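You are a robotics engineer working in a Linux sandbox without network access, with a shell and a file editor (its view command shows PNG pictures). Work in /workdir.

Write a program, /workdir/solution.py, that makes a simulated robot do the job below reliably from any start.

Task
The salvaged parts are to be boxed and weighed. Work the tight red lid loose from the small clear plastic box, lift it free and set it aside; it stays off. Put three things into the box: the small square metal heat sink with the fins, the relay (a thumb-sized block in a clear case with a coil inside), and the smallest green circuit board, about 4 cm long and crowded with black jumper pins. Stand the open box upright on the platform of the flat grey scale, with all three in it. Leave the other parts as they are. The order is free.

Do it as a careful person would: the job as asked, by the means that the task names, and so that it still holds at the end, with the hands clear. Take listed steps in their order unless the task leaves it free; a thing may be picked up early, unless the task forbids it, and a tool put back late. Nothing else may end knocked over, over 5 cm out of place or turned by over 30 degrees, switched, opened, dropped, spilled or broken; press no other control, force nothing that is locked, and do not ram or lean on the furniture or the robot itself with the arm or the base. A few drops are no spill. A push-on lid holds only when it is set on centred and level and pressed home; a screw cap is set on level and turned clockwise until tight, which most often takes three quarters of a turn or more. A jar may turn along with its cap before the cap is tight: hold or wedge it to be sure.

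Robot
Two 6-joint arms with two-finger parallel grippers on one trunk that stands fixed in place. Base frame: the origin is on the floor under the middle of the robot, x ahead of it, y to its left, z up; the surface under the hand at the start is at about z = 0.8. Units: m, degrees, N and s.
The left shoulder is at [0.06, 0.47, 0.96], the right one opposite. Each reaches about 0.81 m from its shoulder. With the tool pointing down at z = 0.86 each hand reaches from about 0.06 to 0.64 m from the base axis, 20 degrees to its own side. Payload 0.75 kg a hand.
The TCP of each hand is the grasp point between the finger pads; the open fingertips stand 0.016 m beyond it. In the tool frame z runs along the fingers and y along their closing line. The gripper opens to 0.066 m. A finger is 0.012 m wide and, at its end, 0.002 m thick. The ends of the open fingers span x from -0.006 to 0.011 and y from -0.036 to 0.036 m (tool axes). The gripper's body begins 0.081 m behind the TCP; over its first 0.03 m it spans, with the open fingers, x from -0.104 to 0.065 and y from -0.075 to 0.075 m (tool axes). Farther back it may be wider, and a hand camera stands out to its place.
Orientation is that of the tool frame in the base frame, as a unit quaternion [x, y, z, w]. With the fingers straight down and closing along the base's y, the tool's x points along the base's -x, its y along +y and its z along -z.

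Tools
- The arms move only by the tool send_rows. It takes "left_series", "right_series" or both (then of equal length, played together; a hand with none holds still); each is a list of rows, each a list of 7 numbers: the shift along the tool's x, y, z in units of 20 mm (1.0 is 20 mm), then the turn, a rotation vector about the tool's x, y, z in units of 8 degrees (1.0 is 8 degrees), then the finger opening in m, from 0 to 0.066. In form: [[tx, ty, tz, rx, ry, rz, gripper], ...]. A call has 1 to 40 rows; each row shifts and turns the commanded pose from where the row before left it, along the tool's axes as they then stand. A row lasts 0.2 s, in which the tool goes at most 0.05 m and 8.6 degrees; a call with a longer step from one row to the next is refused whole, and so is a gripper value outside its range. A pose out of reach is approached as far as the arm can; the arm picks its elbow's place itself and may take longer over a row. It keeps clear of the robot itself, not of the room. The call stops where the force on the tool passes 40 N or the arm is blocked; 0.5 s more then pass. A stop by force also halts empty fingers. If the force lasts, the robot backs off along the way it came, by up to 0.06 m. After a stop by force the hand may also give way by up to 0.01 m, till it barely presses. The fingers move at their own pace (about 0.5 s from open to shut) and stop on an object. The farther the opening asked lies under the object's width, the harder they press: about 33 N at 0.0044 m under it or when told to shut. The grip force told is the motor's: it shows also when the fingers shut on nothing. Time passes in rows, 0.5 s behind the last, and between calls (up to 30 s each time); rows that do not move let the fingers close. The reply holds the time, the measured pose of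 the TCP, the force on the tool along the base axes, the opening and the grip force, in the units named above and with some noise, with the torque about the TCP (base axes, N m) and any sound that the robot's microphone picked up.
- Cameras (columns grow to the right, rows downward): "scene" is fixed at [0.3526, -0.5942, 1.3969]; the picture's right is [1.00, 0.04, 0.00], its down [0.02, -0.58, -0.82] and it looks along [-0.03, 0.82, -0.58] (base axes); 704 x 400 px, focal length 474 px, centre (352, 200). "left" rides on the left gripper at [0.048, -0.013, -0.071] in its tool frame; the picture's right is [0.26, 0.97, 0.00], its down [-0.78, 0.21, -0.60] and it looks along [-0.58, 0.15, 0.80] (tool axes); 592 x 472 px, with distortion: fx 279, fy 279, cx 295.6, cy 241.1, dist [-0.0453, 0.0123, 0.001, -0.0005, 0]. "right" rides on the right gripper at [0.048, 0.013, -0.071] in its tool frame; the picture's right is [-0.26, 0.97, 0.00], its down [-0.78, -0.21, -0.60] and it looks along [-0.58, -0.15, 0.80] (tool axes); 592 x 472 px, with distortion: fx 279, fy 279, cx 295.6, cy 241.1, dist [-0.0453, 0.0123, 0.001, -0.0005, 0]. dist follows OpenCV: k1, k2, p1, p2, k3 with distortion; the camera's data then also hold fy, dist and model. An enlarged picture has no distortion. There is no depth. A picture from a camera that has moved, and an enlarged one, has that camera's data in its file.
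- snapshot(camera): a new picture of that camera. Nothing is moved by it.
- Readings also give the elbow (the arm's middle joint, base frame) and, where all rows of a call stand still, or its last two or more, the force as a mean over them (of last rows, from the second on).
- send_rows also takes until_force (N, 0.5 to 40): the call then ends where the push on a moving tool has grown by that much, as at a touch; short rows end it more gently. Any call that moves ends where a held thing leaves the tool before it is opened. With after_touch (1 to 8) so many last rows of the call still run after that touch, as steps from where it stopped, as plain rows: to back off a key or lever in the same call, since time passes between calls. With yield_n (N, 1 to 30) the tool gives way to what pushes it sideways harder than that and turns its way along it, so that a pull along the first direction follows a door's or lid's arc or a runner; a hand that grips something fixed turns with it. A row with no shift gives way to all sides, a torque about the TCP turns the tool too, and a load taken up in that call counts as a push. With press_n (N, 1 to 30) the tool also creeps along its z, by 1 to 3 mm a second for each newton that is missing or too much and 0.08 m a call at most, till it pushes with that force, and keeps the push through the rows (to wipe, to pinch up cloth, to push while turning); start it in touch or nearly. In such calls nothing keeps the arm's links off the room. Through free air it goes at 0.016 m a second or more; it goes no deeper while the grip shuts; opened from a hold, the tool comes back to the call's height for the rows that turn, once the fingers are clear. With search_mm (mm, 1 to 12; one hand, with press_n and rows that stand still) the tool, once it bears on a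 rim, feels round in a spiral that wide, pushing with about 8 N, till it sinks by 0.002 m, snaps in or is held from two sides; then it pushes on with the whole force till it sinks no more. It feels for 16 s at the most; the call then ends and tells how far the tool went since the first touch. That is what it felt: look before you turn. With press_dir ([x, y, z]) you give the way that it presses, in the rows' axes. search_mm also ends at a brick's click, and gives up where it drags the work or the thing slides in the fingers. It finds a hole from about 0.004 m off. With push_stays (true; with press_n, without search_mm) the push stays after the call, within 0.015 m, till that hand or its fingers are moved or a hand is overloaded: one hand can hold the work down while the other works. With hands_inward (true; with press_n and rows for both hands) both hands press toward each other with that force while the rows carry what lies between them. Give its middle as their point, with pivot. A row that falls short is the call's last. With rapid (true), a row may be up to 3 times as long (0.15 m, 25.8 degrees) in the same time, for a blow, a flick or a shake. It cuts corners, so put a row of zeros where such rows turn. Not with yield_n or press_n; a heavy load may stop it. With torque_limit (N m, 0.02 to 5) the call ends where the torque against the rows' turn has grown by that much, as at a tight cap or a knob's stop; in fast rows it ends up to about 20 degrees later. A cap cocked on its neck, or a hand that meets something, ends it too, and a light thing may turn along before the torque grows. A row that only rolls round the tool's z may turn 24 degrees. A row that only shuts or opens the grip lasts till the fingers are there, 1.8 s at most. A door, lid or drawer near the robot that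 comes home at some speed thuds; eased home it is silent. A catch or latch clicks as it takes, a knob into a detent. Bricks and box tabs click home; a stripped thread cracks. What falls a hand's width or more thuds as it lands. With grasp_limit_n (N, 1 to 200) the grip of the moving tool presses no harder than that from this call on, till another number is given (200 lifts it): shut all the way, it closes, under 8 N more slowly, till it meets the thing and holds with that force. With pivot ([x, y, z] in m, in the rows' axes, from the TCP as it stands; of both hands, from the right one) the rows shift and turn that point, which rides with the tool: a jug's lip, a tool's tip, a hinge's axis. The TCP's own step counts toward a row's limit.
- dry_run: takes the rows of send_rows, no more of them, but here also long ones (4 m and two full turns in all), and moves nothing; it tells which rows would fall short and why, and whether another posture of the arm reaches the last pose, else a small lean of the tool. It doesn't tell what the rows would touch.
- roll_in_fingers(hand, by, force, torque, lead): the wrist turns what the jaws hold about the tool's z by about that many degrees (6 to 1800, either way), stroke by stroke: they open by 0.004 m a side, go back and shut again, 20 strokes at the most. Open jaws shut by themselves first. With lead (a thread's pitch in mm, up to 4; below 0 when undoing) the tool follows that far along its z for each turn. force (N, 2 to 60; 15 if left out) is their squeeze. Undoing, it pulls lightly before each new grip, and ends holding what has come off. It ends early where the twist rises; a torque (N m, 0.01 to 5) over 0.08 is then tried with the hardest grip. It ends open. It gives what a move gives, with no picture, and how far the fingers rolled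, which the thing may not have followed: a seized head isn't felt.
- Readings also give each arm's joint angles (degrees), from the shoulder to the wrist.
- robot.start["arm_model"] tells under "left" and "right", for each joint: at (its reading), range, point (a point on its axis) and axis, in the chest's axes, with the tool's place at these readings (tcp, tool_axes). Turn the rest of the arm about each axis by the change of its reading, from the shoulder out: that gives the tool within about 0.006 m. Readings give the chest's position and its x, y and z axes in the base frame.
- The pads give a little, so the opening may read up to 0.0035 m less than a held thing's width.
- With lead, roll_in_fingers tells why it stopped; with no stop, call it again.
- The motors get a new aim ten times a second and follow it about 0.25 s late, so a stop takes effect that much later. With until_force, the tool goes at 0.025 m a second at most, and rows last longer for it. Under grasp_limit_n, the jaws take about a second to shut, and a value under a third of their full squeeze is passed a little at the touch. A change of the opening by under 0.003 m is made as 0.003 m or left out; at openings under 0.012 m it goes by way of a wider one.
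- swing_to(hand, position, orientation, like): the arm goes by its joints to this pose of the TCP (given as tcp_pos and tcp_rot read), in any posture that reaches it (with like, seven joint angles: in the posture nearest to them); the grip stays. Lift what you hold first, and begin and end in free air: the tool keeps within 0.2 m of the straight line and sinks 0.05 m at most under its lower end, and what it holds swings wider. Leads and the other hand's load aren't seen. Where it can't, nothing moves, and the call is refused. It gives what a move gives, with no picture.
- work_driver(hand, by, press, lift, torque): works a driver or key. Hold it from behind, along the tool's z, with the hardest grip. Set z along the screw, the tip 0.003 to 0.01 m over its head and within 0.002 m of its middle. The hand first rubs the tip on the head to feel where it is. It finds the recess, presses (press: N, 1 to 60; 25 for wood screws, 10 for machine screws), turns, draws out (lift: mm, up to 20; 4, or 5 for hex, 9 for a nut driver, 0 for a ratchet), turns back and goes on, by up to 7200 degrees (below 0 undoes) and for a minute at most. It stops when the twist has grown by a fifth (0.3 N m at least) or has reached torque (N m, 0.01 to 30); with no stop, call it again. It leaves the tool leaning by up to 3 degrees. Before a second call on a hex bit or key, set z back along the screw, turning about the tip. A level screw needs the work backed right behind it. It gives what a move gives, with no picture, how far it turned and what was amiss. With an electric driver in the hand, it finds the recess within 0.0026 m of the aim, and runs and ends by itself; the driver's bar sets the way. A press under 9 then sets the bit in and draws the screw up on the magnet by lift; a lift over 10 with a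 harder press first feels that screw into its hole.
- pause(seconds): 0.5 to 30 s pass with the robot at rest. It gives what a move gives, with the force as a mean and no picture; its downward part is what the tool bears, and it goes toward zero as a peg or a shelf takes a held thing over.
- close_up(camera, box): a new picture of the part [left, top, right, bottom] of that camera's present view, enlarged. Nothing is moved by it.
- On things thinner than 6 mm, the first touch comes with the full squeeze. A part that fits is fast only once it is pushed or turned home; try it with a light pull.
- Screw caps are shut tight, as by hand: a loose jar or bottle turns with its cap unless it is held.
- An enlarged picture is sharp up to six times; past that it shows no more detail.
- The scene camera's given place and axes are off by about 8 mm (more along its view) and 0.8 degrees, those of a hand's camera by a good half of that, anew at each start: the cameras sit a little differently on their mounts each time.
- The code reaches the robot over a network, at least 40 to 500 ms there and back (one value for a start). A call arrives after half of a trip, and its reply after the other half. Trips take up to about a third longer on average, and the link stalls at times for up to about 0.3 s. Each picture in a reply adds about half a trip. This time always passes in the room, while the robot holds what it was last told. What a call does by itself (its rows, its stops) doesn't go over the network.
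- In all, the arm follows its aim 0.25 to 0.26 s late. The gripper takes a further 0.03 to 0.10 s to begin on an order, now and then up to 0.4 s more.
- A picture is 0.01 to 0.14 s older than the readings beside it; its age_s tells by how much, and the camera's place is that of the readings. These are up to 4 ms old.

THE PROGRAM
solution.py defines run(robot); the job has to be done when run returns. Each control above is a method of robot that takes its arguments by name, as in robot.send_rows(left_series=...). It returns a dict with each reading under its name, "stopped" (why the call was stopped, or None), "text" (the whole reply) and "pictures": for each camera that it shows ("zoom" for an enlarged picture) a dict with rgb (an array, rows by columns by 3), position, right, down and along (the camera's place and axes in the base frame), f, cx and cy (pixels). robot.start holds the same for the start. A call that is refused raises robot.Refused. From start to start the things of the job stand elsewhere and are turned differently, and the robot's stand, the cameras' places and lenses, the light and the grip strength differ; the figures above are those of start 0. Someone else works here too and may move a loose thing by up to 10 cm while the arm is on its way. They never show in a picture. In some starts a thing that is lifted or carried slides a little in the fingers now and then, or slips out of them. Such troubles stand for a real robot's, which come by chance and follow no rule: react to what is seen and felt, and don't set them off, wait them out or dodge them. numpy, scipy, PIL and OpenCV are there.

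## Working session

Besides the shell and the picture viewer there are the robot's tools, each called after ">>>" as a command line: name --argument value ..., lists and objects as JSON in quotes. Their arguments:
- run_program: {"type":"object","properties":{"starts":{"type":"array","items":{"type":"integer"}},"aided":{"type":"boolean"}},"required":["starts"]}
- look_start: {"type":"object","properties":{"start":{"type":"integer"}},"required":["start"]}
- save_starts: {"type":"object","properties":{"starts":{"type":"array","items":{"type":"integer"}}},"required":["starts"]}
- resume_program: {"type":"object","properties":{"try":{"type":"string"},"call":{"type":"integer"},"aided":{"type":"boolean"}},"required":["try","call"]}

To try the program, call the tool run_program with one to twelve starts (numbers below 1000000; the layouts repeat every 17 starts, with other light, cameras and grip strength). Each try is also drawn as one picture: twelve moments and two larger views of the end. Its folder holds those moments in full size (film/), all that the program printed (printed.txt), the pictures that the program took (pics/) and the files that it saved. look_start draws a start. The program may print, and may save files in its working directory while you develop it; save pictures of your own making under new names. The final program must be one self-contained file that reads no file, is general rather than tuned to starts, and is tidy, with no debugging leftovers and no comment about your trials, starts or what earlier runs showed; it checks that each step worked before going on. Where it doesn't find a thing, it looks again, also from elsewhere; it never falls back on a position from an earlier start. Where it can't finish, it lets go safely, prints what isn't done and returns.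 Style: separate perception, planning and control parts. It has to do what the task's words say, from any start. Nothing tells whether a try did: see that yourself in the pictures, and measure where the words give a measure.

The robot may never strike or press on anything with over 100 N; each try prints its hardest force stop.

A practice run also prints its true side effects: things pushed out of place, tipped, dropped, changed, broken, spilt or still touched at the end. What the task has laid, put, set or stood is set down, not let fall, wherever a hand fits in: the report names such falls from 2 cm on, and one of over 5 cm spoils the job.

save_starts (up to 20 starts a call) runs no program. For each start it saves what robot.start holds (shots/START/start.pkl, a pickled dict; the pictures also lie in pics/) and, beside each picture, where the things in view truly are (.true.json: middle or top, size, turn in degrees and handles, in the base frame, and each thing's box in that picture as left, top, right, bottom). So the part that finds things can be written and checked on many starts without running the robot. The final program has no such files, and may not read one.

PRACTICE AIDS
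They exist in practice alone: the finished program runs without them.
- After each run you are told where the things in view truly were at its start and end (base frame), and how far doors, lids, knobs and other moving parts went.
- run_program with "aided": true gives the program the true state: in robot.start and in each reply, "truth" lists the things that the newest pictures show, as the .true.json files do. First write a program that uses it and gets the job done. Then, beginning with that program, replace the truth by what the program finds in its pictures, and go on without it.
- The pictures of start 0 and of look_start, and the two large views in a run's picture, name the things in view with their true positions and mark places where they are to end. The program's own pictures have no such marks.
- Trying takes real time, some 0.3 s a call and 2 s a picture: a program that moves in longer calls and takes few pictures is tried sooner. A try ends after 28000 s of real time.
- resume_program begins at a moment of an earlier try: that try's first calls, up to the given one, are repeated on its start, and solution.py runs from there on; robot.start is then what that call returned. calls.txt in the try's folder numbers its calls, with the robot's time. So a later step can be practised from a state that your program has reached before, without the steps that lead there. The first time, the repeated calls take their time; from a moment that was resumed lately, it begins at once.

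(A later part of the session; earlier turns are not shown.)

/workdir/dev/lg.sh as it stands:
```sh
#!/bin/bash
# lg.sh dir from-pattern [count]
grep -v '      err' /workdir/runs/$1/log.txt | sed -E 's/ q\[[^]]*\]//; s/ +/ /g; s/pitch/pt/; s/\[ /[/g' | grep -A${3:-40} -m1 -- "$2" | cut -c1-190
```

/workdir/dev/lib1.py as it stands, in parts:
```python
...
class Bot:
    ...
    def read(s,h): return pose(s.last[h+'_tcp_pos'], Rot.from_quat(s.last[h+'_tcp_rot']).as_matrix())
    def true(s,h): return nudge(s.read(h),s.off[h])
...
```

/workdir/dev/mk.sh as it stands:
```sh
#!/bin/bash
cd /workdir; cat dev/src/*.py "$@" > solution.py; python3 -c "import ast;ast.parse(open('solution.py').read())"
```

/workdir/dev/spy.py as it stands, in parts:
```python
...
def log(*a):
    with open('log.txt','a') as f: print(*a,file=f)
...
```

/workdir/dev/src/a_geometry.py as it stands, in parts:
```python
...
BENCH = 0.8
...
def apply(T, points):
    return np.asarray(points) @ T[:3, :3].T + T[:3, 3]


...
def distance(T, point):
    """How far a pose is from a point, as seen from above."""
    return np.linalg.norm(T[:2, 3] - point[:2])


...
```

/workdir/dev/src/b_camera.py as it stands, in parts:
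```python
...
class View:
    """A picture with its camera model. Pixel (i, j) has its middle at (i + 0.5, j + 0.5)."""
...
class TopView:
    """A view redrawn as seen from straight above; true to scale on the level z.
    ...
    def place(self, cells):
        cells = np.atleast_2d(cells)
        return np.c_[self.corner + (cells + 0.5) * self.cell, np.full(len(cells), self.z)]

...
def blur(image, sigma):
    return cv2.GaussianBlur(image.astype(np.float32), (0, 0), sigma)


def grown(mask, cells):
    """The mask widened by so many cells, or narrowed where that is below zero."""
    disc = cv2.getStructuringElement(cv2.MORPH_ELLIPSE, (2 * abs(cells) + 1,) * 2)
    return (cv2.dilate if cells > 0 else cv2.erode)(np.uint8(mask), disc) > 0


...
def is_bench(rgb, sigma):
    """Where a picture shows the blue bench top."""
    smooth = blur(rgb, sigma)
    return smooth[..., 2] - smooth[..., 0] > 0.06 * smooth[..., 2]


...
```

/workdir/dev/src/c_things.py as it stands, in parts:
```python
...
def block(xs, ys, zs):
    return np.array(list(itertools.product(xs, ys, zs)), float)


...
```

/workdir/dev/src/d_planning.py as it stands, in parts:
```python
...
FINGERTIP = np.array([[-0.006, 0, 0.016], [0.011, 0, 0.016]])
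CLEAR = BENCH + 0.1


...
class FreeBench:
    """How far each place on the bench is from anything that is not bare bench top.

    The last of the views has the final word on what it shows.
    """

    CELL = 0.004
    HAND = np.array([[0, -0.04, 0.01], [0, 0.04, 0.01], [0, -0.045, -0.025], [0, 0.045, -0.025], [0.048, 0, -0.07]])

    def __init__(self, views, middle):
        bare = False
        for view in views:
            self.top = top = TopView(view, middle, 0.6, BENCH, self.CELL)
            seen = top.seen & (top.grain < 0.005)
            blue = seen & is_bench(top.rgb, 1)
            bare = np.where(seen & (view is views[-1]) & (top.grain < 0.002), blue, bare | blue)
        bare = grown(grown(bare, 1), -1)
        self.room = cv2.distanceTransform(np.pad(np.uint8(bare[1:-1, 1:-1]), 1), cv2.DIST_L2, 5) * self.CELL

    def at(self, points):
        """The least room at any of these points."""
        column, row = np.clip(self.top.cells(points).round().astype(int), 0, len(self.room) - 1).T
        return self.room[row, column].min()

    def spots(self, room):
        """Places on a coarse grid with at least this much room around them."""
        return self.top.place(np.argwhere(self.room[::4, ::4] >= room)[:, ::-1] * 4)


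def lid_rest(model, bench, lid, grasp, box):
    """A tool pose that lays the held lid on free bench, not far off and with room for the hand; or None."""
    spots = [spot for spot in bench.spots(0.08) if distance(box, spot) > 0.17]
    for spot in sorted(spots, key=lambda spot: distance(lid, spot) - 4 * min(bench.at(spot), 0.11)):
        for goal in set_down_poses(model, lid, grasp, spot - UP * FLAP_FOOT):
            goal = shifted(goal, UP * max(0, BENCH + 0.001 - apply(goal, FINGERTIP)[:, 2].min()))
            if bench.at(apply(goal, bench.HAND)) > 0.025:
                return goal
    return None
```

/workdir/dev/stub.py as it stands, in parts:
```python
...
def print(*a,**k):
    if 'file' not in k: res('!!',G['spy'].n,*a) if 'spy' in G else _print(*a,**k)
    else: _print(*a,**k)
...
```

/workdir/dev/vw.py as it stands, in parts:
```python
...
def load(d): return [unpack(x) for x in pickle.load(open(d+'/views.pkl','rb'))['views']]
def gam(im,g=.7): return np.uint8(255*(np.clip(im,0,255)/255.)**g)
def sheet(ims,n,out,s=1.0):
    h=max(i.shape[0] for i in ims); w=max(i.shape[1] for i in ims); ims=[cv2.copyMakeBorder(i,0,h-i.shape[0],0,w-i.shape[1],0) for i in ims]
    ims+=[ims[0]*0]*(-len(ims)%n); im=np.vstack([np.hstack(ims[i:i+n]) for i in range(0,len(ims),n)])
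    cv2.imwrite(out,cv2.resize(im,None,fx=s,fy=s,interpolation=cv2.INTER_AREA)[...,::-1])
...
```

```bash
cd /workdir && cat runs/034_start114/res.txt; cat runs/034_start103/res.txt; dev/lg.sh 034_start114 'loosen_lid' 110
```

```text
!! 77 Setback: the lid does not lie clear on the bench.
!! 97 Setback: the lid does not lie clear on the bench.
!! 111 Setback: the fingers missed the lid.
!! 132 Setback: the lid is not to be seen.
!! 140 Setback: the left hand met something on its way down.
!! 147 Setback: the left hand met something on its way down.
!! 154 Setback: the left hand met something on its way down.
!! 157 Not done: the box is not open, filled or weighed.
!! 168 Done.
## /loosen_lid
46 t109 L n19 p[467.4 209.5 895.7] pt45 F[17 -6 -4] w66.0/0 
47 t111 L n6 p[467.3 213.6 824.6] pt45 F[3 -2 5] w66.0/0 
48 t116 R n23 p[468.1 33.6 899.9] pt48 F[-21 -18 0] w36.0/0 
49 t118 R n4 p[466.8 36.4 859.9] pt48 F[5 3 5] w36.0/0 
50 snapshot right 
 v18 lid SEEN 0.94/0.70 [463.4 132.5 800. ] y1 t0 h60 d[-3.8 4.5]
51 t121 R n4 p[469.8 38.1 821.1] pt48 F[-18 -17 5] w36.0/0 
52 t123 L n5 p[469.3 180.6 820.4] pt45 F[-13 5 5] w66.0/0 
53 t124 L n2 p[467.7 180.9 819.8] pt45 F[16 -6 -9] w66.0/0 
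54 t125 L n2 p[467. 181. 822.5] pt45 F[17 -6 -9] w66.0/0 
55 t127 R n4 p[467.4 67.4 821. ] pt48 F[-23 -22 3] w36.0/0 box[470 137 826 y-90 t0] lid[470 137 851 y-90 t0] 
56 t128 L n2 p[469.4 179.4 823.2] pt45 F[-17 10 5] w66.0/0 box[472 137 826 y-90 t0] lid[472 137 852 y-90 t0] 
57 t129 L n2 p[470.4 176.1 823.4] pt45 F[-15 9 6] w66.0/0 box[473 134 827 y-90 t1] lid[473 133 860 y-90 t7] heard: pop
58 t131 R n5 p[466.3 33. 822.3] pt48 F[23 20 -8] w36.0/0 box[472 131 826 y-90 t0] lid[472 131 853 y-90 t0] 
59 t133 L n5 p[468.9 214.5 822.8] pt45 F[15 -6 -11] w66.0/0 box[473 131 826 y-90 t0] 
60 t135 L n7 p[469.9 215.7 902.7] pt45 F[-1 -1 -10] w66.0/0 
61 t137 R n7 p[467.1 31.4 898.9] pt48 F[-2 -2 -10] w36.0/0 
62 t143 R n23 p[331.4 -419.1 1082.6] pt90 F[1 1 -9] w66.0/0 
63 t147 L n19 p[431.5 149.3 931. ] pt85 F[0 1 -9] w66.0/0 
64 snapshot left 
 v19 lid SEEN 1.39/1.00 [470.4 129.1 800. ] y-0 t0 h60 d[1.2 0. ]
## /set_lid_aside
65 t154 L n20 p[470.2 222.2 898.1] pt42 F[18 -6 -6] w66.0/0 
66 t155 L n4 p[471.6 224.4 857.4] pt42 F[2 -1 6] w66.0/0 
67 snapshot left 
 v20 lid SEEN 1.23/0.70 [470. 126.8 801.9] y-1 t1 h60 d[0.7 -2.3]
68 t158 L n4 p[471.6 201.3 851.2] pt42 F[-14 6 5] w66.0/0 
69 t160 L n4 p[473.1 200.6 851.1] pt42 F[-5 2 4] w48.8/33 box[474 130 826 y-92 t0] lid[474 130 853 y-92 t0] 
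70 t161 L n5 p[471.2 199.5 877.3] pt42 F[1 -1 -9] w48.8/33 lid[472 129 879 y-92 t0] 
71 t164 L n10 p[405.1 38.5 880.3] pt42 F[-12 12 4] w48.8/33 lid[406 -32 881 y-92 t1] 
72 t167 L n8 p[399.5 26.3 842.5] pt40 F[-10 4 21] w48.8/33 box[470 124 838 y-90 t14] lid[397 -44 847 y-94 t3] 
73 t168 L n4 p[396.3 23.4 842.8] pt40 F[-9 2 21] w64.7/0 box[475 121 841 y-91 t17] lid[396 -43 830 y-91 t6] 
74 t170 L n4 p[394.6 40.9 853.6] pt40 F[11 -12 -10] w65.8/0 box[477 131 826 y-91 t0] 
75 t172 L n5 p[394.8 42.1 900.3] pt40 F[-2 0 -9] w65.8/0 
76 t177 L n19 p[345.2 15.6 943.2] pt75 F[2 -3 -8] w65.8/0 
77 snapshot left 
 v21 lid SEEN 1.22/1.00 [393.4 -50.6 777.6] y-1 t6 h60 d[0.2 -5.7]
!! 77 Setback: the lid does not lie clear on the bench.
## /clear_hands
78 t180 L n4 p[345.3 14.6 945.2] pt74 F[4 -5 -6] w65.8/0 
79 t182 R n4 p[331.1 -420.4 1089.1] pt89 F[4 0 -1] w66.0/0 
80 t183 L n2 p[343.2 10.6 944.3] pt75 F[-10 19 -4] w65.8/0 
81 snapshot left 
 v22 lid SEEN 1.23/1.00 [392.8 -50.8 777.9] y-1 t6 h60 d[-0.4 -5.9]
## /set_lid_aside
82 t190 L n20 p[395.4 49.7 897.6] pt36 F[15 -12 -6] w65.8/0 
83 t192 L n6 p[394.7 43.4 850.5] pt34 F[-16 8 26] w64.7/0 box[475 126 835 y-89 t10] 
84 snapshot left box[476 126 835 y-89 t10] 
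 v23 lid SEEN 1.24/0.70 [394. -52.1 778.7] y-1 t6 h60 d[0.7 -7.2]
85 t194 L n5 p[393. 22.9 818.8] pt36 F[-20 18 26] w63.4/0 box[489 110 849 y-93 t76] lid[392 -46 830 y-94 t6] 
86 t196 L n2 p[392.7 23.1 819.1] pt36 F[-4 -1 9] w64.1/0 box[489 110 849 y-92 t77] 
87 t197 L n2 p[392.6 22.9 818.9] pt36 F[2 -7 7] w64.2/0 box[488 110 849 y-90 t78] 
88 t198 L n2 p[392.4 23.2 818.4] pt36 F[-5 -4 6] w64.4/0 box[488 110 849 y-89 t78] 
89 t200 L n4 p[401.7 29. 818.5] pt36 F[-4 0 6] w48.8/33 box[487 141 838 y-77 t73] lid[399 -42 830 y-95 t7] 
90 t203 L n9 p[405.3 34.4 858.9] pt38 F[5 -3 -9] w48.8/33 box[484 140 837 y-76 t79] lid[405 -36 869 y-93 t6] 
91 t204 L n3 p[390.1 23.6 878. ] pt42 F[0 1 -9] w48.8/33 lid[387 -48 883 y-95 t2] 
92 t206 L n7 p[391.2 20.6 823.2] pt42 F[-10 11 7] w48.8/33 lid[387 -50 832 y-96 t5] 
93 t208 L n4 p[392.3 19.7 823. ] pt42 F[-8 7 5] w65.7/0 lid[386 -49 830 y-96 t6] 
94 t210 L n3 p[392.1 39. 835. ] pt42 F[12 -13 -9] w65.7/0 
95 t212 L n6 p[393.8 39.3 902.3] pt42 F[5 -3 -8] w65.7/0 
96 t216 L n18 p[331.1 8.8 940.1] pt75 F[4 -4 -7] w65.7/0 
97 snapshot left 
 v24 lid SEEN 1.25/1.00 [384.7 -57.5 777.5] y-6 t6 h60 d[1.4 -6.5]
!! 97 Setback: the lid does not lie clear on the bench.
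## /clear_hands
98 t220 L n4 p[330.8 8. 942.3] pt75 F[3 -5 -5] w65.7/0 
99 t221 R n4 p[330.3 -420.7 1090.4] pt89 F[1 -1 0] w66.0/0 
100 t223 L n2 p[334.2 4.3 944.7] pt75 F[-11 18 -4] w65.7/0 
101 snapshot left 
 v25 lid SEEN 1.25/1.00 [384.2 -58. 778.6] y-6 t6 h60 d[1. -7.]
## /set_lid_aside
102 t229 L n20 p[393.6 42.4 898.3] pt36 F[15 -11 -7] w65.7/0 
103 t231 L n6 p[398.5 35.4 849. ] pt34 F[-11 8 20] w65.7/0 box[486 136 840 y-76 t78] 
104 snapshot left 
 v26 lid SEEN 1.25/0.70 [383.9 -57.9 779.1] y-6 t6 h60 d[0.6 -7. ]
105 t234 L n5 p[397.7 12.1 838.2] pt35 F[-15 7 31] w65.7/0 box[489 126 846 y-75 t77] lid[389 -52 844 y-90 t24] 
106 t236 L n3 p[393.8 15.2 819.7] pt35 F[21 -20 19] w66.0/1 box[482 140 837 y-62 t79] lid[389 16 863 y93 t111] 
107 t237 L n3 p[389. 20.2 819.5] pt37 F[17 -16 6] w66.0/1 
108 t238 L n2 p[389.6 20.7 818.6] pt36 F[-11 11 26] w65.1/0 
109 t240 L n4 p[403.3 24.7 818.5] pt36 F[0 3 19] w0.0/26 box[484 141 838 y-62 t76] 
110 t241 L n4 p[393.1 23.5 819.3] pt35 F[0 0 -5] w34.1/0 box[482 140 837 y-62 t79] stopped in row 1 (left hand): the force on the tool passed its limit at 46 N (the readings are from after t
111 t243 L n3 p[396.3 42.8 828.6] pt36 F[12 -11 -11] w66.0/0 box[486 142 839 y-62 t72] 
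!! 111 Setback: the fingers missed the lid.
## /clear_hands
112 t245 L n6 p[396.6 44.9 898.9] pt36 F[1 -1 -10] w66.0/0 box[482 140 837 y-62 t79] lid[392 14 864 y86 t109] 
113 t246 L n4 p[396.6 44.6 899.9] pt36 F[1 -2 -9] w66.0/0 lid[392 13 864 y86 t109] 
114 t248 R n4 p[330.3 -420.7 1090.3] pt89 F[0 0 0] w66.0/0 
115 t253 L n20 p[336.2 1.7 944.6] pt75 F[6 -9 -3] w66.0/0 lid[391 2 865 y89 t98] 
116 snapshot left lid[391 3 865 y89 t99] 
 v27 lid not 0.88/1.00 [422.3 22.8 836. ] y-34 t71 h60 d[34.1 21.7]
117 t257 L n10 p[386.2 22.6 953. ] pt74 F[-14 16 4] w65.9/0 lid[417 4 869 y17 t100] sc[431 -100 814 y-91 t4] 
118 snapshot left sc[431 -100 814 y-91 t5] 
 v28 lid not 0.57/1.00 [442.7 10.8 861.6] y-60 t55 h60 d[28.5 8.7]
119 t266 L n22 p[331.1 418.3 1077.9] pt88 F[2 0 -8] w66.0/0 sc[431 -99 809 y-91 t0] 
120 t268 R n10 p[344.5 -207.9 931.3] pt85 F[-12 -11 -1] w66.0/0 lid[402 30 863 y69 t111] 
121 snapshot right 
 v29 lid not 
122 t272 R n10 p[329.6 -418.4 1082.3] pt90 F[1 1 -10] w66.0/0 
123 t276 L n16 p[355.7 99.5 930.4] pt85 F[-10 15 -2] w66.0/0 
124 snapshot left 
 v30 lid not 0.95/1.00 [392.7 -24.4 878.1] y-31 t108 h60 d[-6.6 -52.5]
125 t280 L n8 p[218.4 -50.5 942.5] pt75 F[-5 16 0] w66.0/0 
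126 snapshot left 
 v31 lid not 
127 t284 L n5 p[232.6 43. 928.1] pt85 F[6 -19 -3] w66.0/0 
128 snapshot left 
 v32 lid not 
129 t287 L n8 p[423.3 -24.7 957.8] pt65 F[-15 19 -3] w66.0/0 
130 snapshot left 
 v33 lid not 0.82/1.00 [487.7 27.2 741.8] y-75 t25 h60 d[88.4 -0.9]
```

View /workdir/runs/034_start114/film.png

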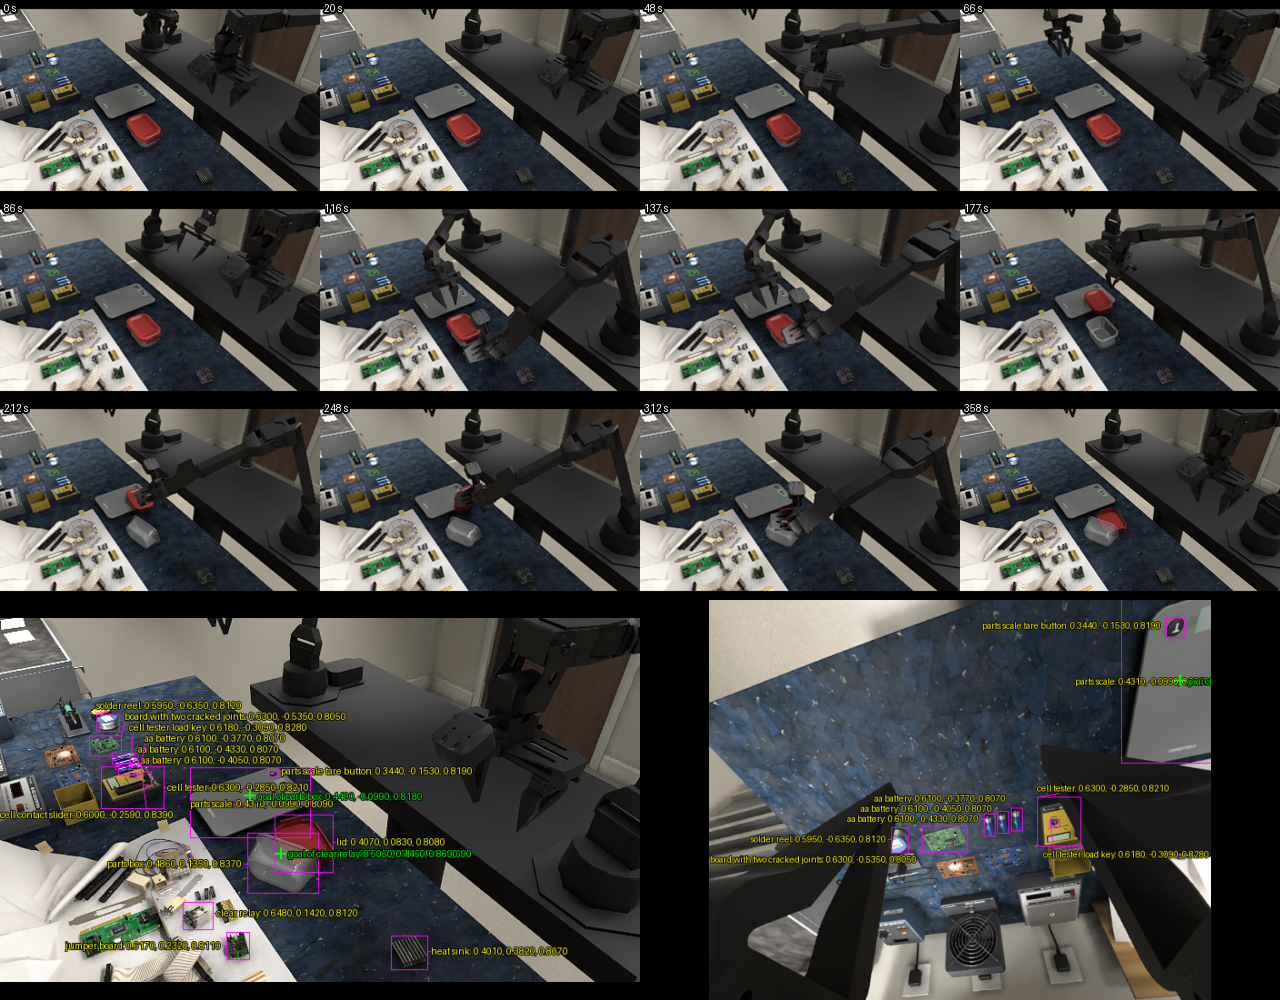

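```bash
cd /workdir && cat dev/vw.py; cat dev/show.py; cat dev/ev.py
```

```text
import sys
exec(open('/workdir/solution.py').read())
def load(d): return [unpack(x) for x in pickle.load(open(d+'/views.pkl','rb'))['views']]
def gam(im,g=.7): return np.uint8(255*(np.clip(im,0,255)/255.)**g)
def sheet(ims,n,out,s=1.0):
    h=max(i.shape[0] for i in ims); w=max(i.shape[1] for i in ims); ims=[cv2.copyMakeBorder(i,0,h-i.shape[0],0,w-i.shape[1],0) for i in ims]
    ims+=[ims[0]*0]*(-len(ims)%n); im=np.vstack([np.hstack(ims[i:i+n]) for i in range(0,len(ims),n)])
    cv2.imwrite(out,cv2.resize(im,None,fx=s,fy=s,interpolation=cv2.INTER_AREA)[...,::-1])
def corners(t):
    T=pose(t['centre'],about_z(t['yaw'])); return apply(T,np.array(list(itertools.product((-.5,.5),repeat=3)))*t['size'])
def drawbox(im,v,t,col=(255,0,255)):
    uv=v.project(corners(t))-.5
    for a,b in itertools.combinations(range(8),2):
        if bin(a^b).count('1')==1: cv2.line(im,np.int32(uv[a]*16),np.int32(uv[b]*16),col,1,cv2.LINE_AA,4)
def tp(v,name):
    n,dy=NAMES[name]; t=v.T.get(n)
    if t is None: return None
    return flat_pose(*(np.array(t['centre'][:2])+v.off[:2]),t['yaw']+dy,t['foot_top_z'][0] if name!='lid' else .8)
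def crop(v,p,r,s=3):
    c=v.project(p)[0]; h=int(r*v.focal/np.linalg.norm(p-v.pose[:3,3])); x,y=int(c[0])-h,int(c[1])-h
    w=View.__new__(View); w.__dict__.update(v.__dict__); k=s*100/(2*h) ; M=np.array([[k,0,-x*k+(k-1)/2],[0,k,-y*k+(k-1)/2]])
    w.rgb=cv2.warpAffine(v.rgb,M,(s*100,s*100),flags=cv2.INTER_CUBIC); w.focal=v.focal*k; w.centre=(v.centre-[x,y])*k; w.hidden=cv2.warpAffine(np.uint8(v.hidden),M,(s*100,s*100))>0
    return w
def lines(im,v,pts,col=(255,0,255),closed=True):
    cv2.polylines(im,[np.int32((v.project(pts)-.5)*16)],closed,col,1,cv2.LINE_AA,4)
def dots(im,v,pts,col=(255,0,255)):
    for u in v.project(pts)-.5: cv2.circle(im,np.int32(u*16),16,col,-1,cv2.LINE_AA,4)
# show.py run:index:name ...   draws the best sighting (magenta) and the best one away from it (yellow)
exec(open('/workdir/dev/vw.py').read())
import glob
FS={'box':find_box,'scale':find_scale,'hs':find_heat_sink,'rl':find_relay,'jb':find_board,'lid':find_lid}
ims=[]
for a in sys.argv[1:]:
    r,i,n=a.split(':'); v=unpack(pickle.load(open(sorted(glob.glob('runs/*start'+r))[-1]+'/views.pkl','rb'))['views'][int(i)]); im=gam(v.rgb)
    if n:
        c=v.on_level(np.array(v.rgb.shape[1::-1])*[.5,.42],.801)[0]; S=sorted(FS[n](v,c,.13),key=lambda s:-s.clarity)
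        S=S[:1]+[s for s in S if distance(s.pose,S[0].pose[:3,3])>.02][:1]
        for f,col in zip(S,((255,0,255),(255,255,0))):
            a+=' %.2f'%f.clarity
            for z in(0,f.size[2]): lines(im,v,apply(f.pose,rectangle(*f.size[:2]/2,z)),col)
    im[grown(v.hidden,1)&~v.hidden]=0,255,255
    cv2.putText(im,a,(4,16),0,.55,(255,255,0),1); ims.append(im)
sheet(ims,min(3,len(ims)),'/tmp/a.png',.8)
# ev.py name stage-regex runs...   evaluates a finder on saved views
exec(open('/workdir/dev/vw.py').read())
import glob,re
name=sys.argv[1]; F={'lid':find_lid,'box':find_box,'scale':find_scale,'heat sink':find_heat_sink,'relay':find_relay,'circuit board':find_board}[name]
for r in sorted(sum([glob.glob(g) for g in sys.argv[3:]],[])):
    o=r[-8:]; t=time.time(); n=0
    for i,v in enumerate(load(r)):
        if not re.search(sys.argv[2],v.stage): continue
        T=tp(v,name)
        if T is None: continue
        if name=='relay': T=T@flat_pose(0,-.003,0,0)
        f=max(F(v,T[:3,3]+[.013,-.009,0],.1),key=lambda s:s.clarity,default=None); n+=1
        o+=' |%d '%i+('-' if f is None else '%.2f %.1f %.1f %.0f'%(f.clarity,*mm(f.pose[:2,3]-T[:2,3]),wrapped(yaw_of(f.pose)-yaw_of(T),{'scale':360,'heat sink':90}.get(name,180))))
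    print(o,' t%.1f'%((time.time()-t)/max(n,1)),flush=True)
```

```bash
cd /workdir && cat > dev/fb.py <<'E'
exec(open('/workdir/dev/vw.py').read())
import glob
ims=[]
for r in sys.argv[1:]:
    V=load(sorted(glob.glob('runs/*start'+r))[-1]); B=[v for v in V if v.stage=='/calibrate']; L=[v for v in V if v.stage==''][0]
    c=np.array(L.T['lid']['centre']); mid=np.r_[c[:2],.8]+[-.03,.22,0]
    fb=FreeBench(B+[L],mid); im=np.uint8(np.clip(fb.room/.12*255,0,255)); im=np.dstack([im]*3); im[fb.room==0]=(80,0,0); im[fb.room>.08]=0,200,0
    ims+=[cv2.resize(im,(600,600))]; 
    if len(sys.argv)==2: ims+=[gam(TopView(v,mid,.6,.8,.002).rgb) for v in (B[2],B[10],L)]
sheet(ims,4,'/tmp/a.png',.65)
E
python3 dev/fb.py 114
```

```text
(no output)
```

View /tmp/a.png

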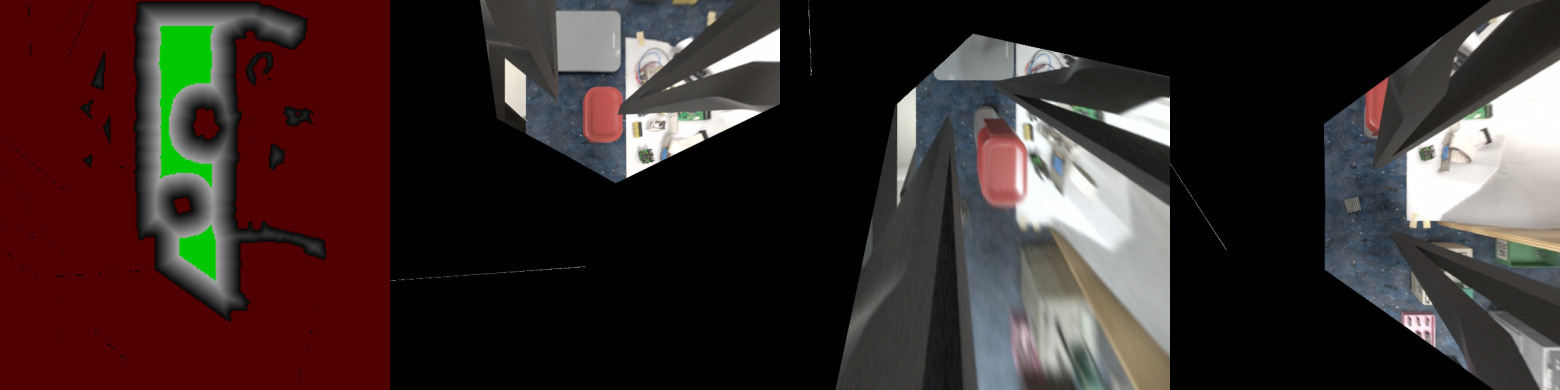

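```bash
cd /workdir && ls -d runs/*/views.pkl | tr '\n' ' '; cat > dev/e21.py <<'E'
exec(open('/workdir/dev/vw.py').read())
import glob
for r in sorted(glob.glob('runs/*/views.pkl')):
    try: V=load(r[:-10])
    except Exception as e: continue
    o=r[5:-10]
    for h in('left','right'):
        B=[];S=[];P=[]
        for v in V:
            if v.h!=h or 'calib' not in v.stage or 'lid' not in v.T: continue
            c=np.array(v.T['lid']['centre']); t=TopView(v,c,.32,.8,.004); sm=blur(t.rgb,1); b=np.log((sm[...,2]+5)/(sm[...,0]+5))
            p=t.place(np.argwhere(b==b)[:,::-1]).reshape(*b.shape,3)-c; ok=grown(t.seen,-2)&(t.grain<.005)
            R=lambda x0,x1,y0,y1: b[ok&(p[...,0]>x0)&(p[...,0]<x1)&(p[...,1]>y0)&(p[...,1]<y1)]
            B+=list(R(-.15,-.08,-.1,.08)); S+=list(R(-.08,.03,-.29,-.17))
        if B and S: o+=' | %s bench %s scale %s'%(h[0],np.percentile(B,[2,10,50,90]).round(2),np.percentile(S,[10,50,98]).round(2))
    print(o)
E
python3 dev/e21.py
```

```text
runs/027_start14/views.pkl runs/027_start5/views.pkl runs/032_start13/views.pkl runs/033_start100/views.pkl runs/033_start101/views.pkl runs/033_start103/views.pkl runs/033_start109/views.pkl runs/033_start114/views.pkl runs/033_start116/views.pkl runs/034_start103/views.pkl runs/034_start114/views.pkl Traceback (most recent call last):
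  File "/workdir/dev/e21.py", line 10, in <module>
    if v.h!=h or 'calib' not in v.stage or 'lid' not in v.T: continue
                                ^^^^^^^
AttributeError: 'View' object has no attribute 'stage'
```

```bash
cd /workdir && sed -i "s/if v.h!=h or 'calib' not in v.stage/if not hasattr(v,'stage') or v.h!=h or 'calib' not in v.stage/" dev/e21.py && python3 dev/e21.py; cat > dev/e22.py <<'E'
exec(open('/workdir/dev/vw.py').read())
import glob
for s in range(17):
    st=pickle.load(open('shots/%d/start.pkl'%s,'rb')); T={t['name']:t for t in sum([ (lambda j: j if isinstance(j,list) else j.get('things',j.get('truth')))(json.load(open(f))) for f in glob.glob('shots/%d/pics/*.true.json'%s)],[])}
    c=np.array(T['lid']['centre']); o='%d'%s
    for h in('left','right','scene'):
        v=View(st['pictures'][h]); t=TopView(v,c,.32,.8,.004); sm=blur(t.rgb,1); b=np.log((sm[...,2]+5)/(sm[...,0]+5))
        p=t.place(np.argwhere(b==b)[:,::-1]).reshape(*b.shape,3)-c; ok=grown(t.seen,-2)
        R=lambda x0,x1,y0,y1: b[ok&(p[...,0]>x0)&(p[...,0]<x1)&(p[...,1]>y0)&(p[...,1]<y1)]
        B=R(-.15,-.08,-.1,.08); S=R(-.08,.03,-.29,-.17)
        o+=' | %s %s %s'%(h[0],np.percentile(B,[10,50,90]).round(2) if len(B) else '',np.percentile(S,[50]).round(2) if len(S) else '')
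    print(o)
E
python3 dev/e22.py
```

```text
027_start14
027_start5
032_start13 | l bench [0.17 0.22 0.34 0.47] scale [-0.08 -0.06 -0.05] | r bench [0.17 0.21 0.32 0.45] scale [-0.12 -0.08 -0.06]
033_start100 | l bench [0.2  0.25 0.37 0.49] scale [-0.06 -0.04 -0.02] | r bench [0.18 0.22 0.34 0.46] scale [-0.1  -0.07 -0.04]
033_start101 | l bench [0.16 0.2  0.3  0.43] scale [-0.1  -0.09 -0.07] | r bench [0.12 0.16 0.26 0.41] scale [-0.15 -0.12 -0.1 ]
033_start103 | l bench [0.12 0.16 0.28 0.4 ] scale [-0.13 -0.12 -0.1 ] | r bench [0.19 0.23 0.35 0.48] scale [-0.09 -0.07 -0.05]
033_start109 | l bench [0.26 0.31 0.42 0.54] scale [-0.01  0.01  0.02] | r bench [0.33 0.37 0.47 0.59] scale [0.02 0.06 0.08]
033_start114 | l bench [0.22 0.28 0.39 0.52] scale [-0.03 -0.01  0.01] | r bench [0.33 0.37 0.47 0.6 ] scale [0.03 0.07 0.08]
033_start116 | l bench [0.29 0.33 0.44 0.56] scale [0.   0.02 0.03] | r bench [0.26 0.3  0.41 0.56] scale [0.   0.02 0.04]
034_start103 | l bench [0.12 0.16 0.28 0.41] scale [-0.13 -0.12 -0.1 ] | r bench [0.19 0.23 0.34 0.47] scale [-0.1  -0.07 -0.05]
034_start114 | l bench [0.23 0.28 0.39 0.52] scale [-0.02 -0.01  0.  ] | r bench [0.33 0.37 0.48 0.6 ] scale [0.03 0.07 0.09]
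0 | l [0.24 0.32 0.43] [0.1] | r [0.27 0.38 0.47] [-0.06] | s [0.38 0.5  0.62] [0.05]
1 | l [0.23 0.32 0.46] [-0.08] | r [0.33 0.43 0.53] [0.02] | s [0.3  0.39 0.47] [0.04]
2 | l [0.2  0.29 0.42]  | r [0.37 0.46 0.54] [0.02] | s [0.16 0.24 0.33] [-0.05]
3 | l [0.36 0.46 0.6 ] [0.06] | r [0.38 0.47 0.6 ] [0.09] | s [0.33 0.4  0.47] [0.1]
4 | l [0.25 0.33 0.44] [-0.06] | r [0.28 0.36 0.45] [-0.01] | s [-0.28  0.28  0.39] [-0.04]
5 | l [0.24 0.34 0.48]  | r [0.24 0.41 0.57] [-0.03] | s [-0.04  0.38  0.48] [-0.01]
6 | l [0.28 0.39 0.48] [-0.03] | r [0.31 0.38 0.49] [-0.05] | s [0.14 0.19 0.26] [-0.08]
7 | l [0.36 0.47 0.61]  | r [0.34 0.45 0.55] [-0.03] | s [0.25 0.33 0.39] [-0.03]
8 | l [0.23 0.28 0.32]  | r [0.23 0.33 0.45] [-0.07] | s [0.13 0.26 0.32] [-0.03]
9 | l [0.35 0.38 0.53]  | r [0.29 0.4  0.53] [-0.05] | s [0.25 0.35 0.44] [-0.08]
10 | l [0.21 0.31 0.39] [-0.08] | r [0.19 0.26 0.36] [-0.09] | s [-0.12  0.15  0.27] [-0.06]
11 | l [0.26 0.35 0.46]  | r [0.25 0.37 0.48] [-0.07] | s [-0.02  0.21  0.27] [-0.04]
12 | l [0.28 0.37 0.51]  | r [0.22 0.37 0.5 ] [-0.08] | s [0.26 0.33 0.39] [0.04]
13 | l   | r [0.19 0.28 0.4 ] [-0.09] | s [-0.92  0.26  0.4 ] [-0.03]
14 | l [0.28 0.38 0.52]  | r [0.19 0.29 0.39] [-0.11] | s [0.26 0.4  0.51] [-0.04]
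15 | l [0.06 0.15 0.26] [-0.23] | r [0.25 0.36 0.47] [-0.07] | s [-0.41  0.3   0.38] [-0.02]
16 | l [0.23 0.33 0.46]  | r [0.35 0.46 0.55] [0.03] | s [-0.2   0.18  0.26] [-0.03]
```

```bash
cd /workdir && python3 - <<'E'
import re
p='dev/src/b_camera.py'; s=open(p).read()
s=s.replace('''    """Where a picture shows the blue bench top."""
    smooth = blur(rgb, sigma)
    return smooth[..., 2] - smooth[..., 0] > 0.06 * smooth[..., 2]
''','''    """Where a picture shows the blue bench top, whatever the camera's colour cast."""
    smooth = blur(rgb, sigma) + 1
    blueness = np.log(smooth[..., 2] / smooth[..., 0])
    return blueness > np.percentile(np.r_[blueness[blueness > 0.12], 0.4], 80) - 0.3
''')
open(p,'w').write(s)
p='dev/src/d_planning.py'; s=open(p).read()
s=s.replace('''    HAND = np.array([[0, -0.04, 0.01], [0, 0.04, 0.01], [0, -0.045, -0.025], [0, 0.045, -0.025], [0.048, 0, -0.07]])
''','')
s=s.replace('''CLEAR = BENCH + 0.1
''','''HAND_FRONT = np.array([[0, -0.04, 0.01], [0, 0.04, 0.01], [0, -0.045, -0.025], [0, 0.045, -0.025], [0.048, 0, -0.07]])
HAND_BODY = block([0.065], (-0.075, 0, 0.075), (-0.08, -0.14))
CLEAR = BENCH + 0.1
''')
s=s.replace('''            if bench.at(apply(goal, bench.HAND)) > 0.025:
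                return goal
''','''            clear_of_box = min(distance(box, point) for point in apply(goal, HAND_BODY)) > 0.11
            if clear_of_box and bench.at(apply(goal, HAND_FRONT)) > 0.025:
                return goal
''')
open(p,'w').write(s)
E
dev/mk.sh dev/spy.py dev/stub.py; python3 dev/fb.py 114 103; dev/lg.sh 034_start103 'box_part' 130
```

```text
## /box_part:relay
78 t163 L n6 p[490.2 126.7 913.1] pt85 F[-22 16 -4] w65.8/0 
79 close_up left 
 v23 circuit board not 0.88/1.00 [563. 151. 802.] y27 t0 h19 d[-7.9 -3.1]
 v23 heat sink not 0.67/1.00 [638.4 21.2 800. ] y2 t0 h14 d[151.5 -201.8]
 v23 relay SEEN 1.35/1.00 [592. 46.4 802. ] y-82 t0 h21 d[-4. 1.3]
80 t168 L n6 p[498.5 106.1 937.4] pt65 F[19 -15 1] w65.8/0 
81 close_up left 
 v24 relay SEEN 1.41/0.85 [592.3 46.3 802. ] y-83 t0 h21 d[-3.7 1.2]
## /box_part:relay/pick:relay
82 t172 L n13 p[588.3 44.7 898.8] pt42 F[-20 26 0] w65.8/0 
83 t174 L n5 p[588. 45.4 854.2] pt42 F[6 -6 5] w65.8/0 
84 close_up left 
 v25 relay SEEN 0.88/0.70 [592.3 45.9 802. ] y-81 t0 h21 d[-3.6 0.8]
85 t176 L n4 p[587.2 45.8 848. ] pt42 F[-20 25 2] w42.8/0 
86 t178 L n5 p[587.8 44.3 822.3] pt42 F[5 -6 4] w42.8/0 
87 t179 L n4 p[588.3 44. 820.6] pt42 F[-13 16 5] w25.2/33 rl[599 41 812 y-84 t0] 
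88 t181 L n7 p[588.3 43.2 897.4] pt42 F[-1 4 -10] w25.2/33 rl[599 40 889 y-83 t1] 
## /box_part:relay/lower_into_box:relay
89 t184 L n11 p[422.9 8.4 901.8] pt86 F[22 -29 0] w25.2/33 rl[424 5 889 y-91 t46] 
90 t185 L n2 p[423.1 8.1 894.3] pt86 F[19 -24 3] w25.2/33 rl[424 4 882 y-91 t46] 
91 snapshot left 
 v26 box SEEN 1.07/0.70 [420.2 30.5 800. ] y-1 t0 h53 d[0.3 0.4]
92 t188 L n9 p[423.5 5.8 836.3] pt86 F[15 -16 16] w25.2/33 rl[425 2 824 y-91 t46] 
93 t189 L n4 p[421.6 7.4 826.4] pt87 F[1 -2 6] w32.2/0 box[422 25 830 y-90 t4] rl[421 3 816 y-93 t4] 
94 t191 L n6 p[421. 6.4 892.7] pt87 F[1 -1 -8] w32.2/0 box[422 24 826 y-91 t0] rl[421 2 814 y-94 t0] 
## /box_part:relay/shows_in_box:relay
95 t194 L n12 p[387.7 60.2 934.9] pt85 F[16 -21 2] w66.1/0 
96 close_up left 
 v27 box SEEN 1.24/1.00 [420. 28.4 800. ] y-0 t0 h53 d[0. 1.3]
97 close_up left 
 v28 relay SEEN 1.38/0.80 [416.4 5.4 803. ] y-94 t0 h21 d[-2.6 0.3]
## /box_part:circuit board
98 t197 L n6 p[490.9 124.5 910.6] pt85 F[-21 16 -4] w66.1/0 
99 close_up left 
 v29 heat sink not 0.71/1.00 [643. 23.6 800. ] y151 t0 h14 d[156. -199.5]
 v29 circuit board not 0.76/1.00 [567.5 154.9 802. ] y168 t0 h19 d[-3.5 0.8]
100 t201 L n9 p[507.2 135.4 914.3] pt85 F[-18 12 -3] w66.1/0 
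101 close_up left 
 v30 heat sink not 0.42/1.00 [424.7 80.7 800. ] y-55 t0 h40 d[-62.3 -142.4]
 v30 circuit board SEEN 2.14/1.00 [570.5 154.9 802. ] y156 t0 h19 d[-0.5 0.8]
102 t205 L n10 p[540.6 165.7 913.5] pt85 F[-9 5 0] w66.1/0 
103 close_up left 
 v31 circuit board SEEN 2.05/0.85 [570. 154.4 802. ] y156 t0 h19 d[-1. 0.3]
## /box_part:circuit board/pick:circuit board
104 t207 L n4 p[571.2 155. 898.7] pt83 F[-30 17 -5] w66.1/0 
105 t208 L n5 p[570.3 155. 845.6] pt82 F[-20 12 1] w66.1/0 
106 close_up left 
 v32 circuit board SEEN 1.98/0.70 [570.5 154.9 802. ] y156 t0 h19 d[-0.5 0.8]
107 t210 L n4 p[570.6 155. 844.9] pt82 F[2 0 2] w56.0/0 
108 t212 L n4 p[572.6 153.9 824.2] pt82 F[-3 2 4] w56.0/0 
109 t213 L n4 p[573.4 153.4 823.4] pt82 F[8 -6 6] w37.5/33 jb[574 151 811 y-113 t0] 
110 t215 L n7 p[574.8 152.8 905.2] pt81 F[-5 3 -8] w37.5/33 jb[575 150 892 y-113 t1] 
## /box_part:circuit board/lower_into_box:circuit board
111 t217 L n9 p[423.4 49.6 899. ] pt82 F[-22 27 -6] w37.5/33 jb[421 49 887 y-90 t12] 
112 t218 L n2 p[425.5 51.6 886.7] pt82 F[24 -29 1] w37.5/33 jb[423 51 874 y-90 t12] 
113 snapshot left jb[423 51 875 y-90 t12] 
 v33 box SEEN 0.79/0.70 [423.9 27.7 800. ] y-2 t0 h53 d[4. 0.6]
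114 t221 L n9 p[427.4 50. 830.6] pt82 F[6 -7 7] w37.5/33 box[419 29 826 y-98 t0] jb[425 49 818 y-90 t11] rl[415 8 814 y-102 t0] 
115 t223 L n4 p[426.9 49.4 829.5] pt82 F[4 -4 6] w44.5/0 box[419 32 826 y-99 t0] jb[424 50 814 y-88 t0] rl[415 3 814 y-106 t0] 
116 t224 L n6 p[427. 49.7 900.5] pt82 F[-18 20 -3] w44.5/0 
## /box_part:circuit board/shows_in_box:circuit board
117 t227 L n12 p[386.6 54.1 933. ] pt85 F[17 -20 3] w65.5/0 
118 close_up left 
 v34 box SEEN 1.23/1.00 [417.1 35.3 800. ] y-8 t0 h53 d[0.1 0.2]
119 close_up left 
 v35 circuit board SEEN 2.24/0.80 [422.6 52.8 803. ] y0 t0 h19 d[0.6 -0.3]
## /box_part:heat sink
120 t230 L n6 p[486.7 130.5 912.3] pt85 F[-20 16 -4] w65.5/0 
121 close_up left 
 v36 heat sink not 0.63/1.00 [575.8 -2.8 800. ] y133 t0 h14 d[88.9 -225.9]
122 t234 L n9 p[504.6 144.2 913.3] pt85 F[-23 15 -4] w65.5/0 
123 close_up left 
 v37 heat sink not 0.30/1.00 [425.2 86. 800. ] y84 t0 h40 d[-61.8 -137.1]
124 t237 L n9 p[466.4 27.3 923.9] pt75 F[-19 21 -4] w65.5/0 
125 close_up left 
 v38 heat sink SEEN 1.02/1.00 [627.3 -130.7 800. ] y140 t0 h14 d[140.4 -353.8]
126 t242 L n18 p[329.3 419. 1079.5] pt90 F[0 -2 -9] w65.5/0 window EPROM[523 682 806 y-94 t0] window EPROM[550 682 806 y-89 t0] 
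127 t246 R n16 p[569.1 -155.8 923. ] pt75 F[-25 -17 -6] w66.1/0 
128 close_up right 
 v39 heat sink not 
129 t250 R n16 p[329.7 -419.7 1078.8] pt90 F[13 3 6] w66.1/0 window EPROM[523 682 806 y-94 t0] window EPROM[550 682 806 y-89 t0] 
130 t253 L n11 p[486.1 254. 913.1] pt85 F[-15 8 -1] w65.5/0 
131 close_up left 
 v40 heat sink SEEN 1.18/1.00 [486.3 223.6 800. ] y37 t0 h14 d[-0.7 0.5]
## /box_part:heat sink/pick:heat sink
132 t255 L n6 p[489.8 221.6 900.7] pt90 F[-18 11 -3] w65.5/0 
133 t257 L n6 p[488.1 221. 840.6] pt90 F[5 -3 6] w65.5/0 
134 close_up left 
 v41 heat sink SEEN 1.25/0.70 [487.1 223.1 800. ] y37 t0 h14 d[0.1 0.1]
135 t259 L n4 p[487.3 221.2 839.1] pt90 F[-1 2 4] w56.6/0 
136 t260 L n4 p[487.8 220.8 818.6] pt90 F[5 -2 6] w56.6/0 
137 t262 L n4 p[487.9 221.2 817.4] pt90 F[5 -3 8] w39.2/33 
138 t264 L n7 p[486.3 220.8 899.6] pt90 F[-2 0 -9] w39.2/33 hs[487 220 888 y37 t0] 
## /box_part:heat sink/lower_into_box:heat sink
139 t267 L n12 p[419.9 35.9 898.9] pt90 F[-21 24 -5] w39.2/33 hs[419 33 888 y82 t0] 
140 t268 L n2 p[419.7 35.1 890.7] pt90 F[2 -2 5] w39.2/33 hs[419 32 880 y82 t0] 
141 snapshot left hs[419 32 879 y82 t0] 
 v42 box SEEN 1.07/0.70 [417.2 35. 800. ] y-9 t0 h53 d[0.2 -0.1]
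142 t270 L n8 p[419.5 33. 842.8] pt90 F[6 -6 7] w39.2/33 hs[418 30 832 y82 t0] 
143 t272 L n4 p[418.9 33.6 840.6] pt90 F[-6 8 3] w46.2/0 hs[418 30 831 y82 t3] 
144 t274 L n5 p[419.2 33.1 901.4] pt90 F[-2 2 -9] w46.2/0 hs[418 30 831 y81 t3] 
## /box_part:heat sink/shows_in_box:heat sink
145 t276 L n10 p[385. 62.6 933.7] pt85 F[17 -19 3] w66.1/0 
146 close_up left 
 v43 box SEEN 1.22/1.00 [416.8 35. 800. ] y-9 t0 h53 d[-0.2 -0.1]
147 close_up left 
 v44 heat sink SEEN 1.11/0.80 [415.1 33.8 823. ] y82 t0 h14 d[-0.8 0.8]
## /weigh
 v44 scale SEEN 1.34/1.00 [379.2 -197. 800. ] y-90 t0 h18 d[1.3 -0.1]
148 t281 L n15 p[329.6 419.5 1079.7] pt90 F[0 -1 -9] w66.1/0 window EPROM[523 682 806 y-94 t0] window EPROM[550 682 806 y-89 t0] 
149 t284 R n10 p[311.4 -233.8 1000.2] pt85 F[-10 -10 -4] w66.1/0 
150 snapshot right 
 v45 scale SEEN 1.43/1.00 [379.2 -197. 800. ] y-89 t0 h18 d[1.3 -0.1]
151 t287 R n10 p[330.4 -420.4 1080.1] pt90 F[0 2 -10] w66.1/0 
152 t291 L n16 p[382.5 61.6 931.7] pt85 F[-14 18 -4] w66.1/0 
153 close_up left 
 v46 box SEEN 1.20/1.00 [416.5 35.4 800. ] y-8 t0 h53 d[-0.5 0.3]
154 t295 L n15 p[331.3 421. 1079. ] pt90 F[0 -2 -10] w66.1/0 
155 t300 R n22 p[379.7 42.7 900.4] pt74 F[-14 -26 -4] w66.1/0 
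156 t301 R n3 p[378.1 40.9 879.7] pt74 F[3 6 7] w66.1/0 
157 snapshot right 
 v47 box SEEN 1.21/0.70 [417.4 34.7 800. ] y-9 t0 h53 d[0.4 -0.4]
158 t303 R n4 p[377.6 39.4 873.5] pt74 F[3 5 4] w20.2/0 
159 t305 R n5 p[378.8 40. 845.5] pt74 F[3 6 6] w20.2/0 
160 t306 R n4 p[379.1 40.3 845.5] pt73 F[4 9 8] w3.9/33 box[417 32 826 y-99 t0] hs[414 32 831 y81 t3] jb[421 51 814 y-88 t0] rl[413 4 814 y-106 t0] 
161 t308 R n6 p[377.3 39.8 878. ] pt74 F[-1 -2 -12] w3.9/33 box[414 32 857 y-99 t2] hs[411 32 863 y82 t4] jb[418 51 844 y-88 t3] rl[410 4 846 y-105 t2] 
162 t312 R n17 p[357.8 -190.9 886.3] pt73 F[12 14 -4] w3.9/33 box[394 -199 865 y-99 t2] hs[391 -199 870 y81 t4] jb[398 -180 852 y-88 t2] rl[390 -227 853 y-105 t2] 
163 t314 R n6 p[361.3 -192. 865. ] pt74 F[-1 -1 9] w3.9/33 box[398 -200 845 y-99 t1] hs[395 -200 850 y81 t3] jb[402 -181 832 y-88 t1] rl[394 -228 833 y-106 t1] 
164 t316 R n4 p[360.5 -192.7 862.4] pt74 F[1 1 6] w19.9/0 box[398 -200 844 y-99 t0] hs[399 -199 849 y82 t3] jb[402 -181 832 y-88 t0] rl[394 -228 832 y-106 t0] 
165 t317 R n6 p[360.5 -192.3 903.7] pt74 F[-2 0 -11] w19.9/0 
```

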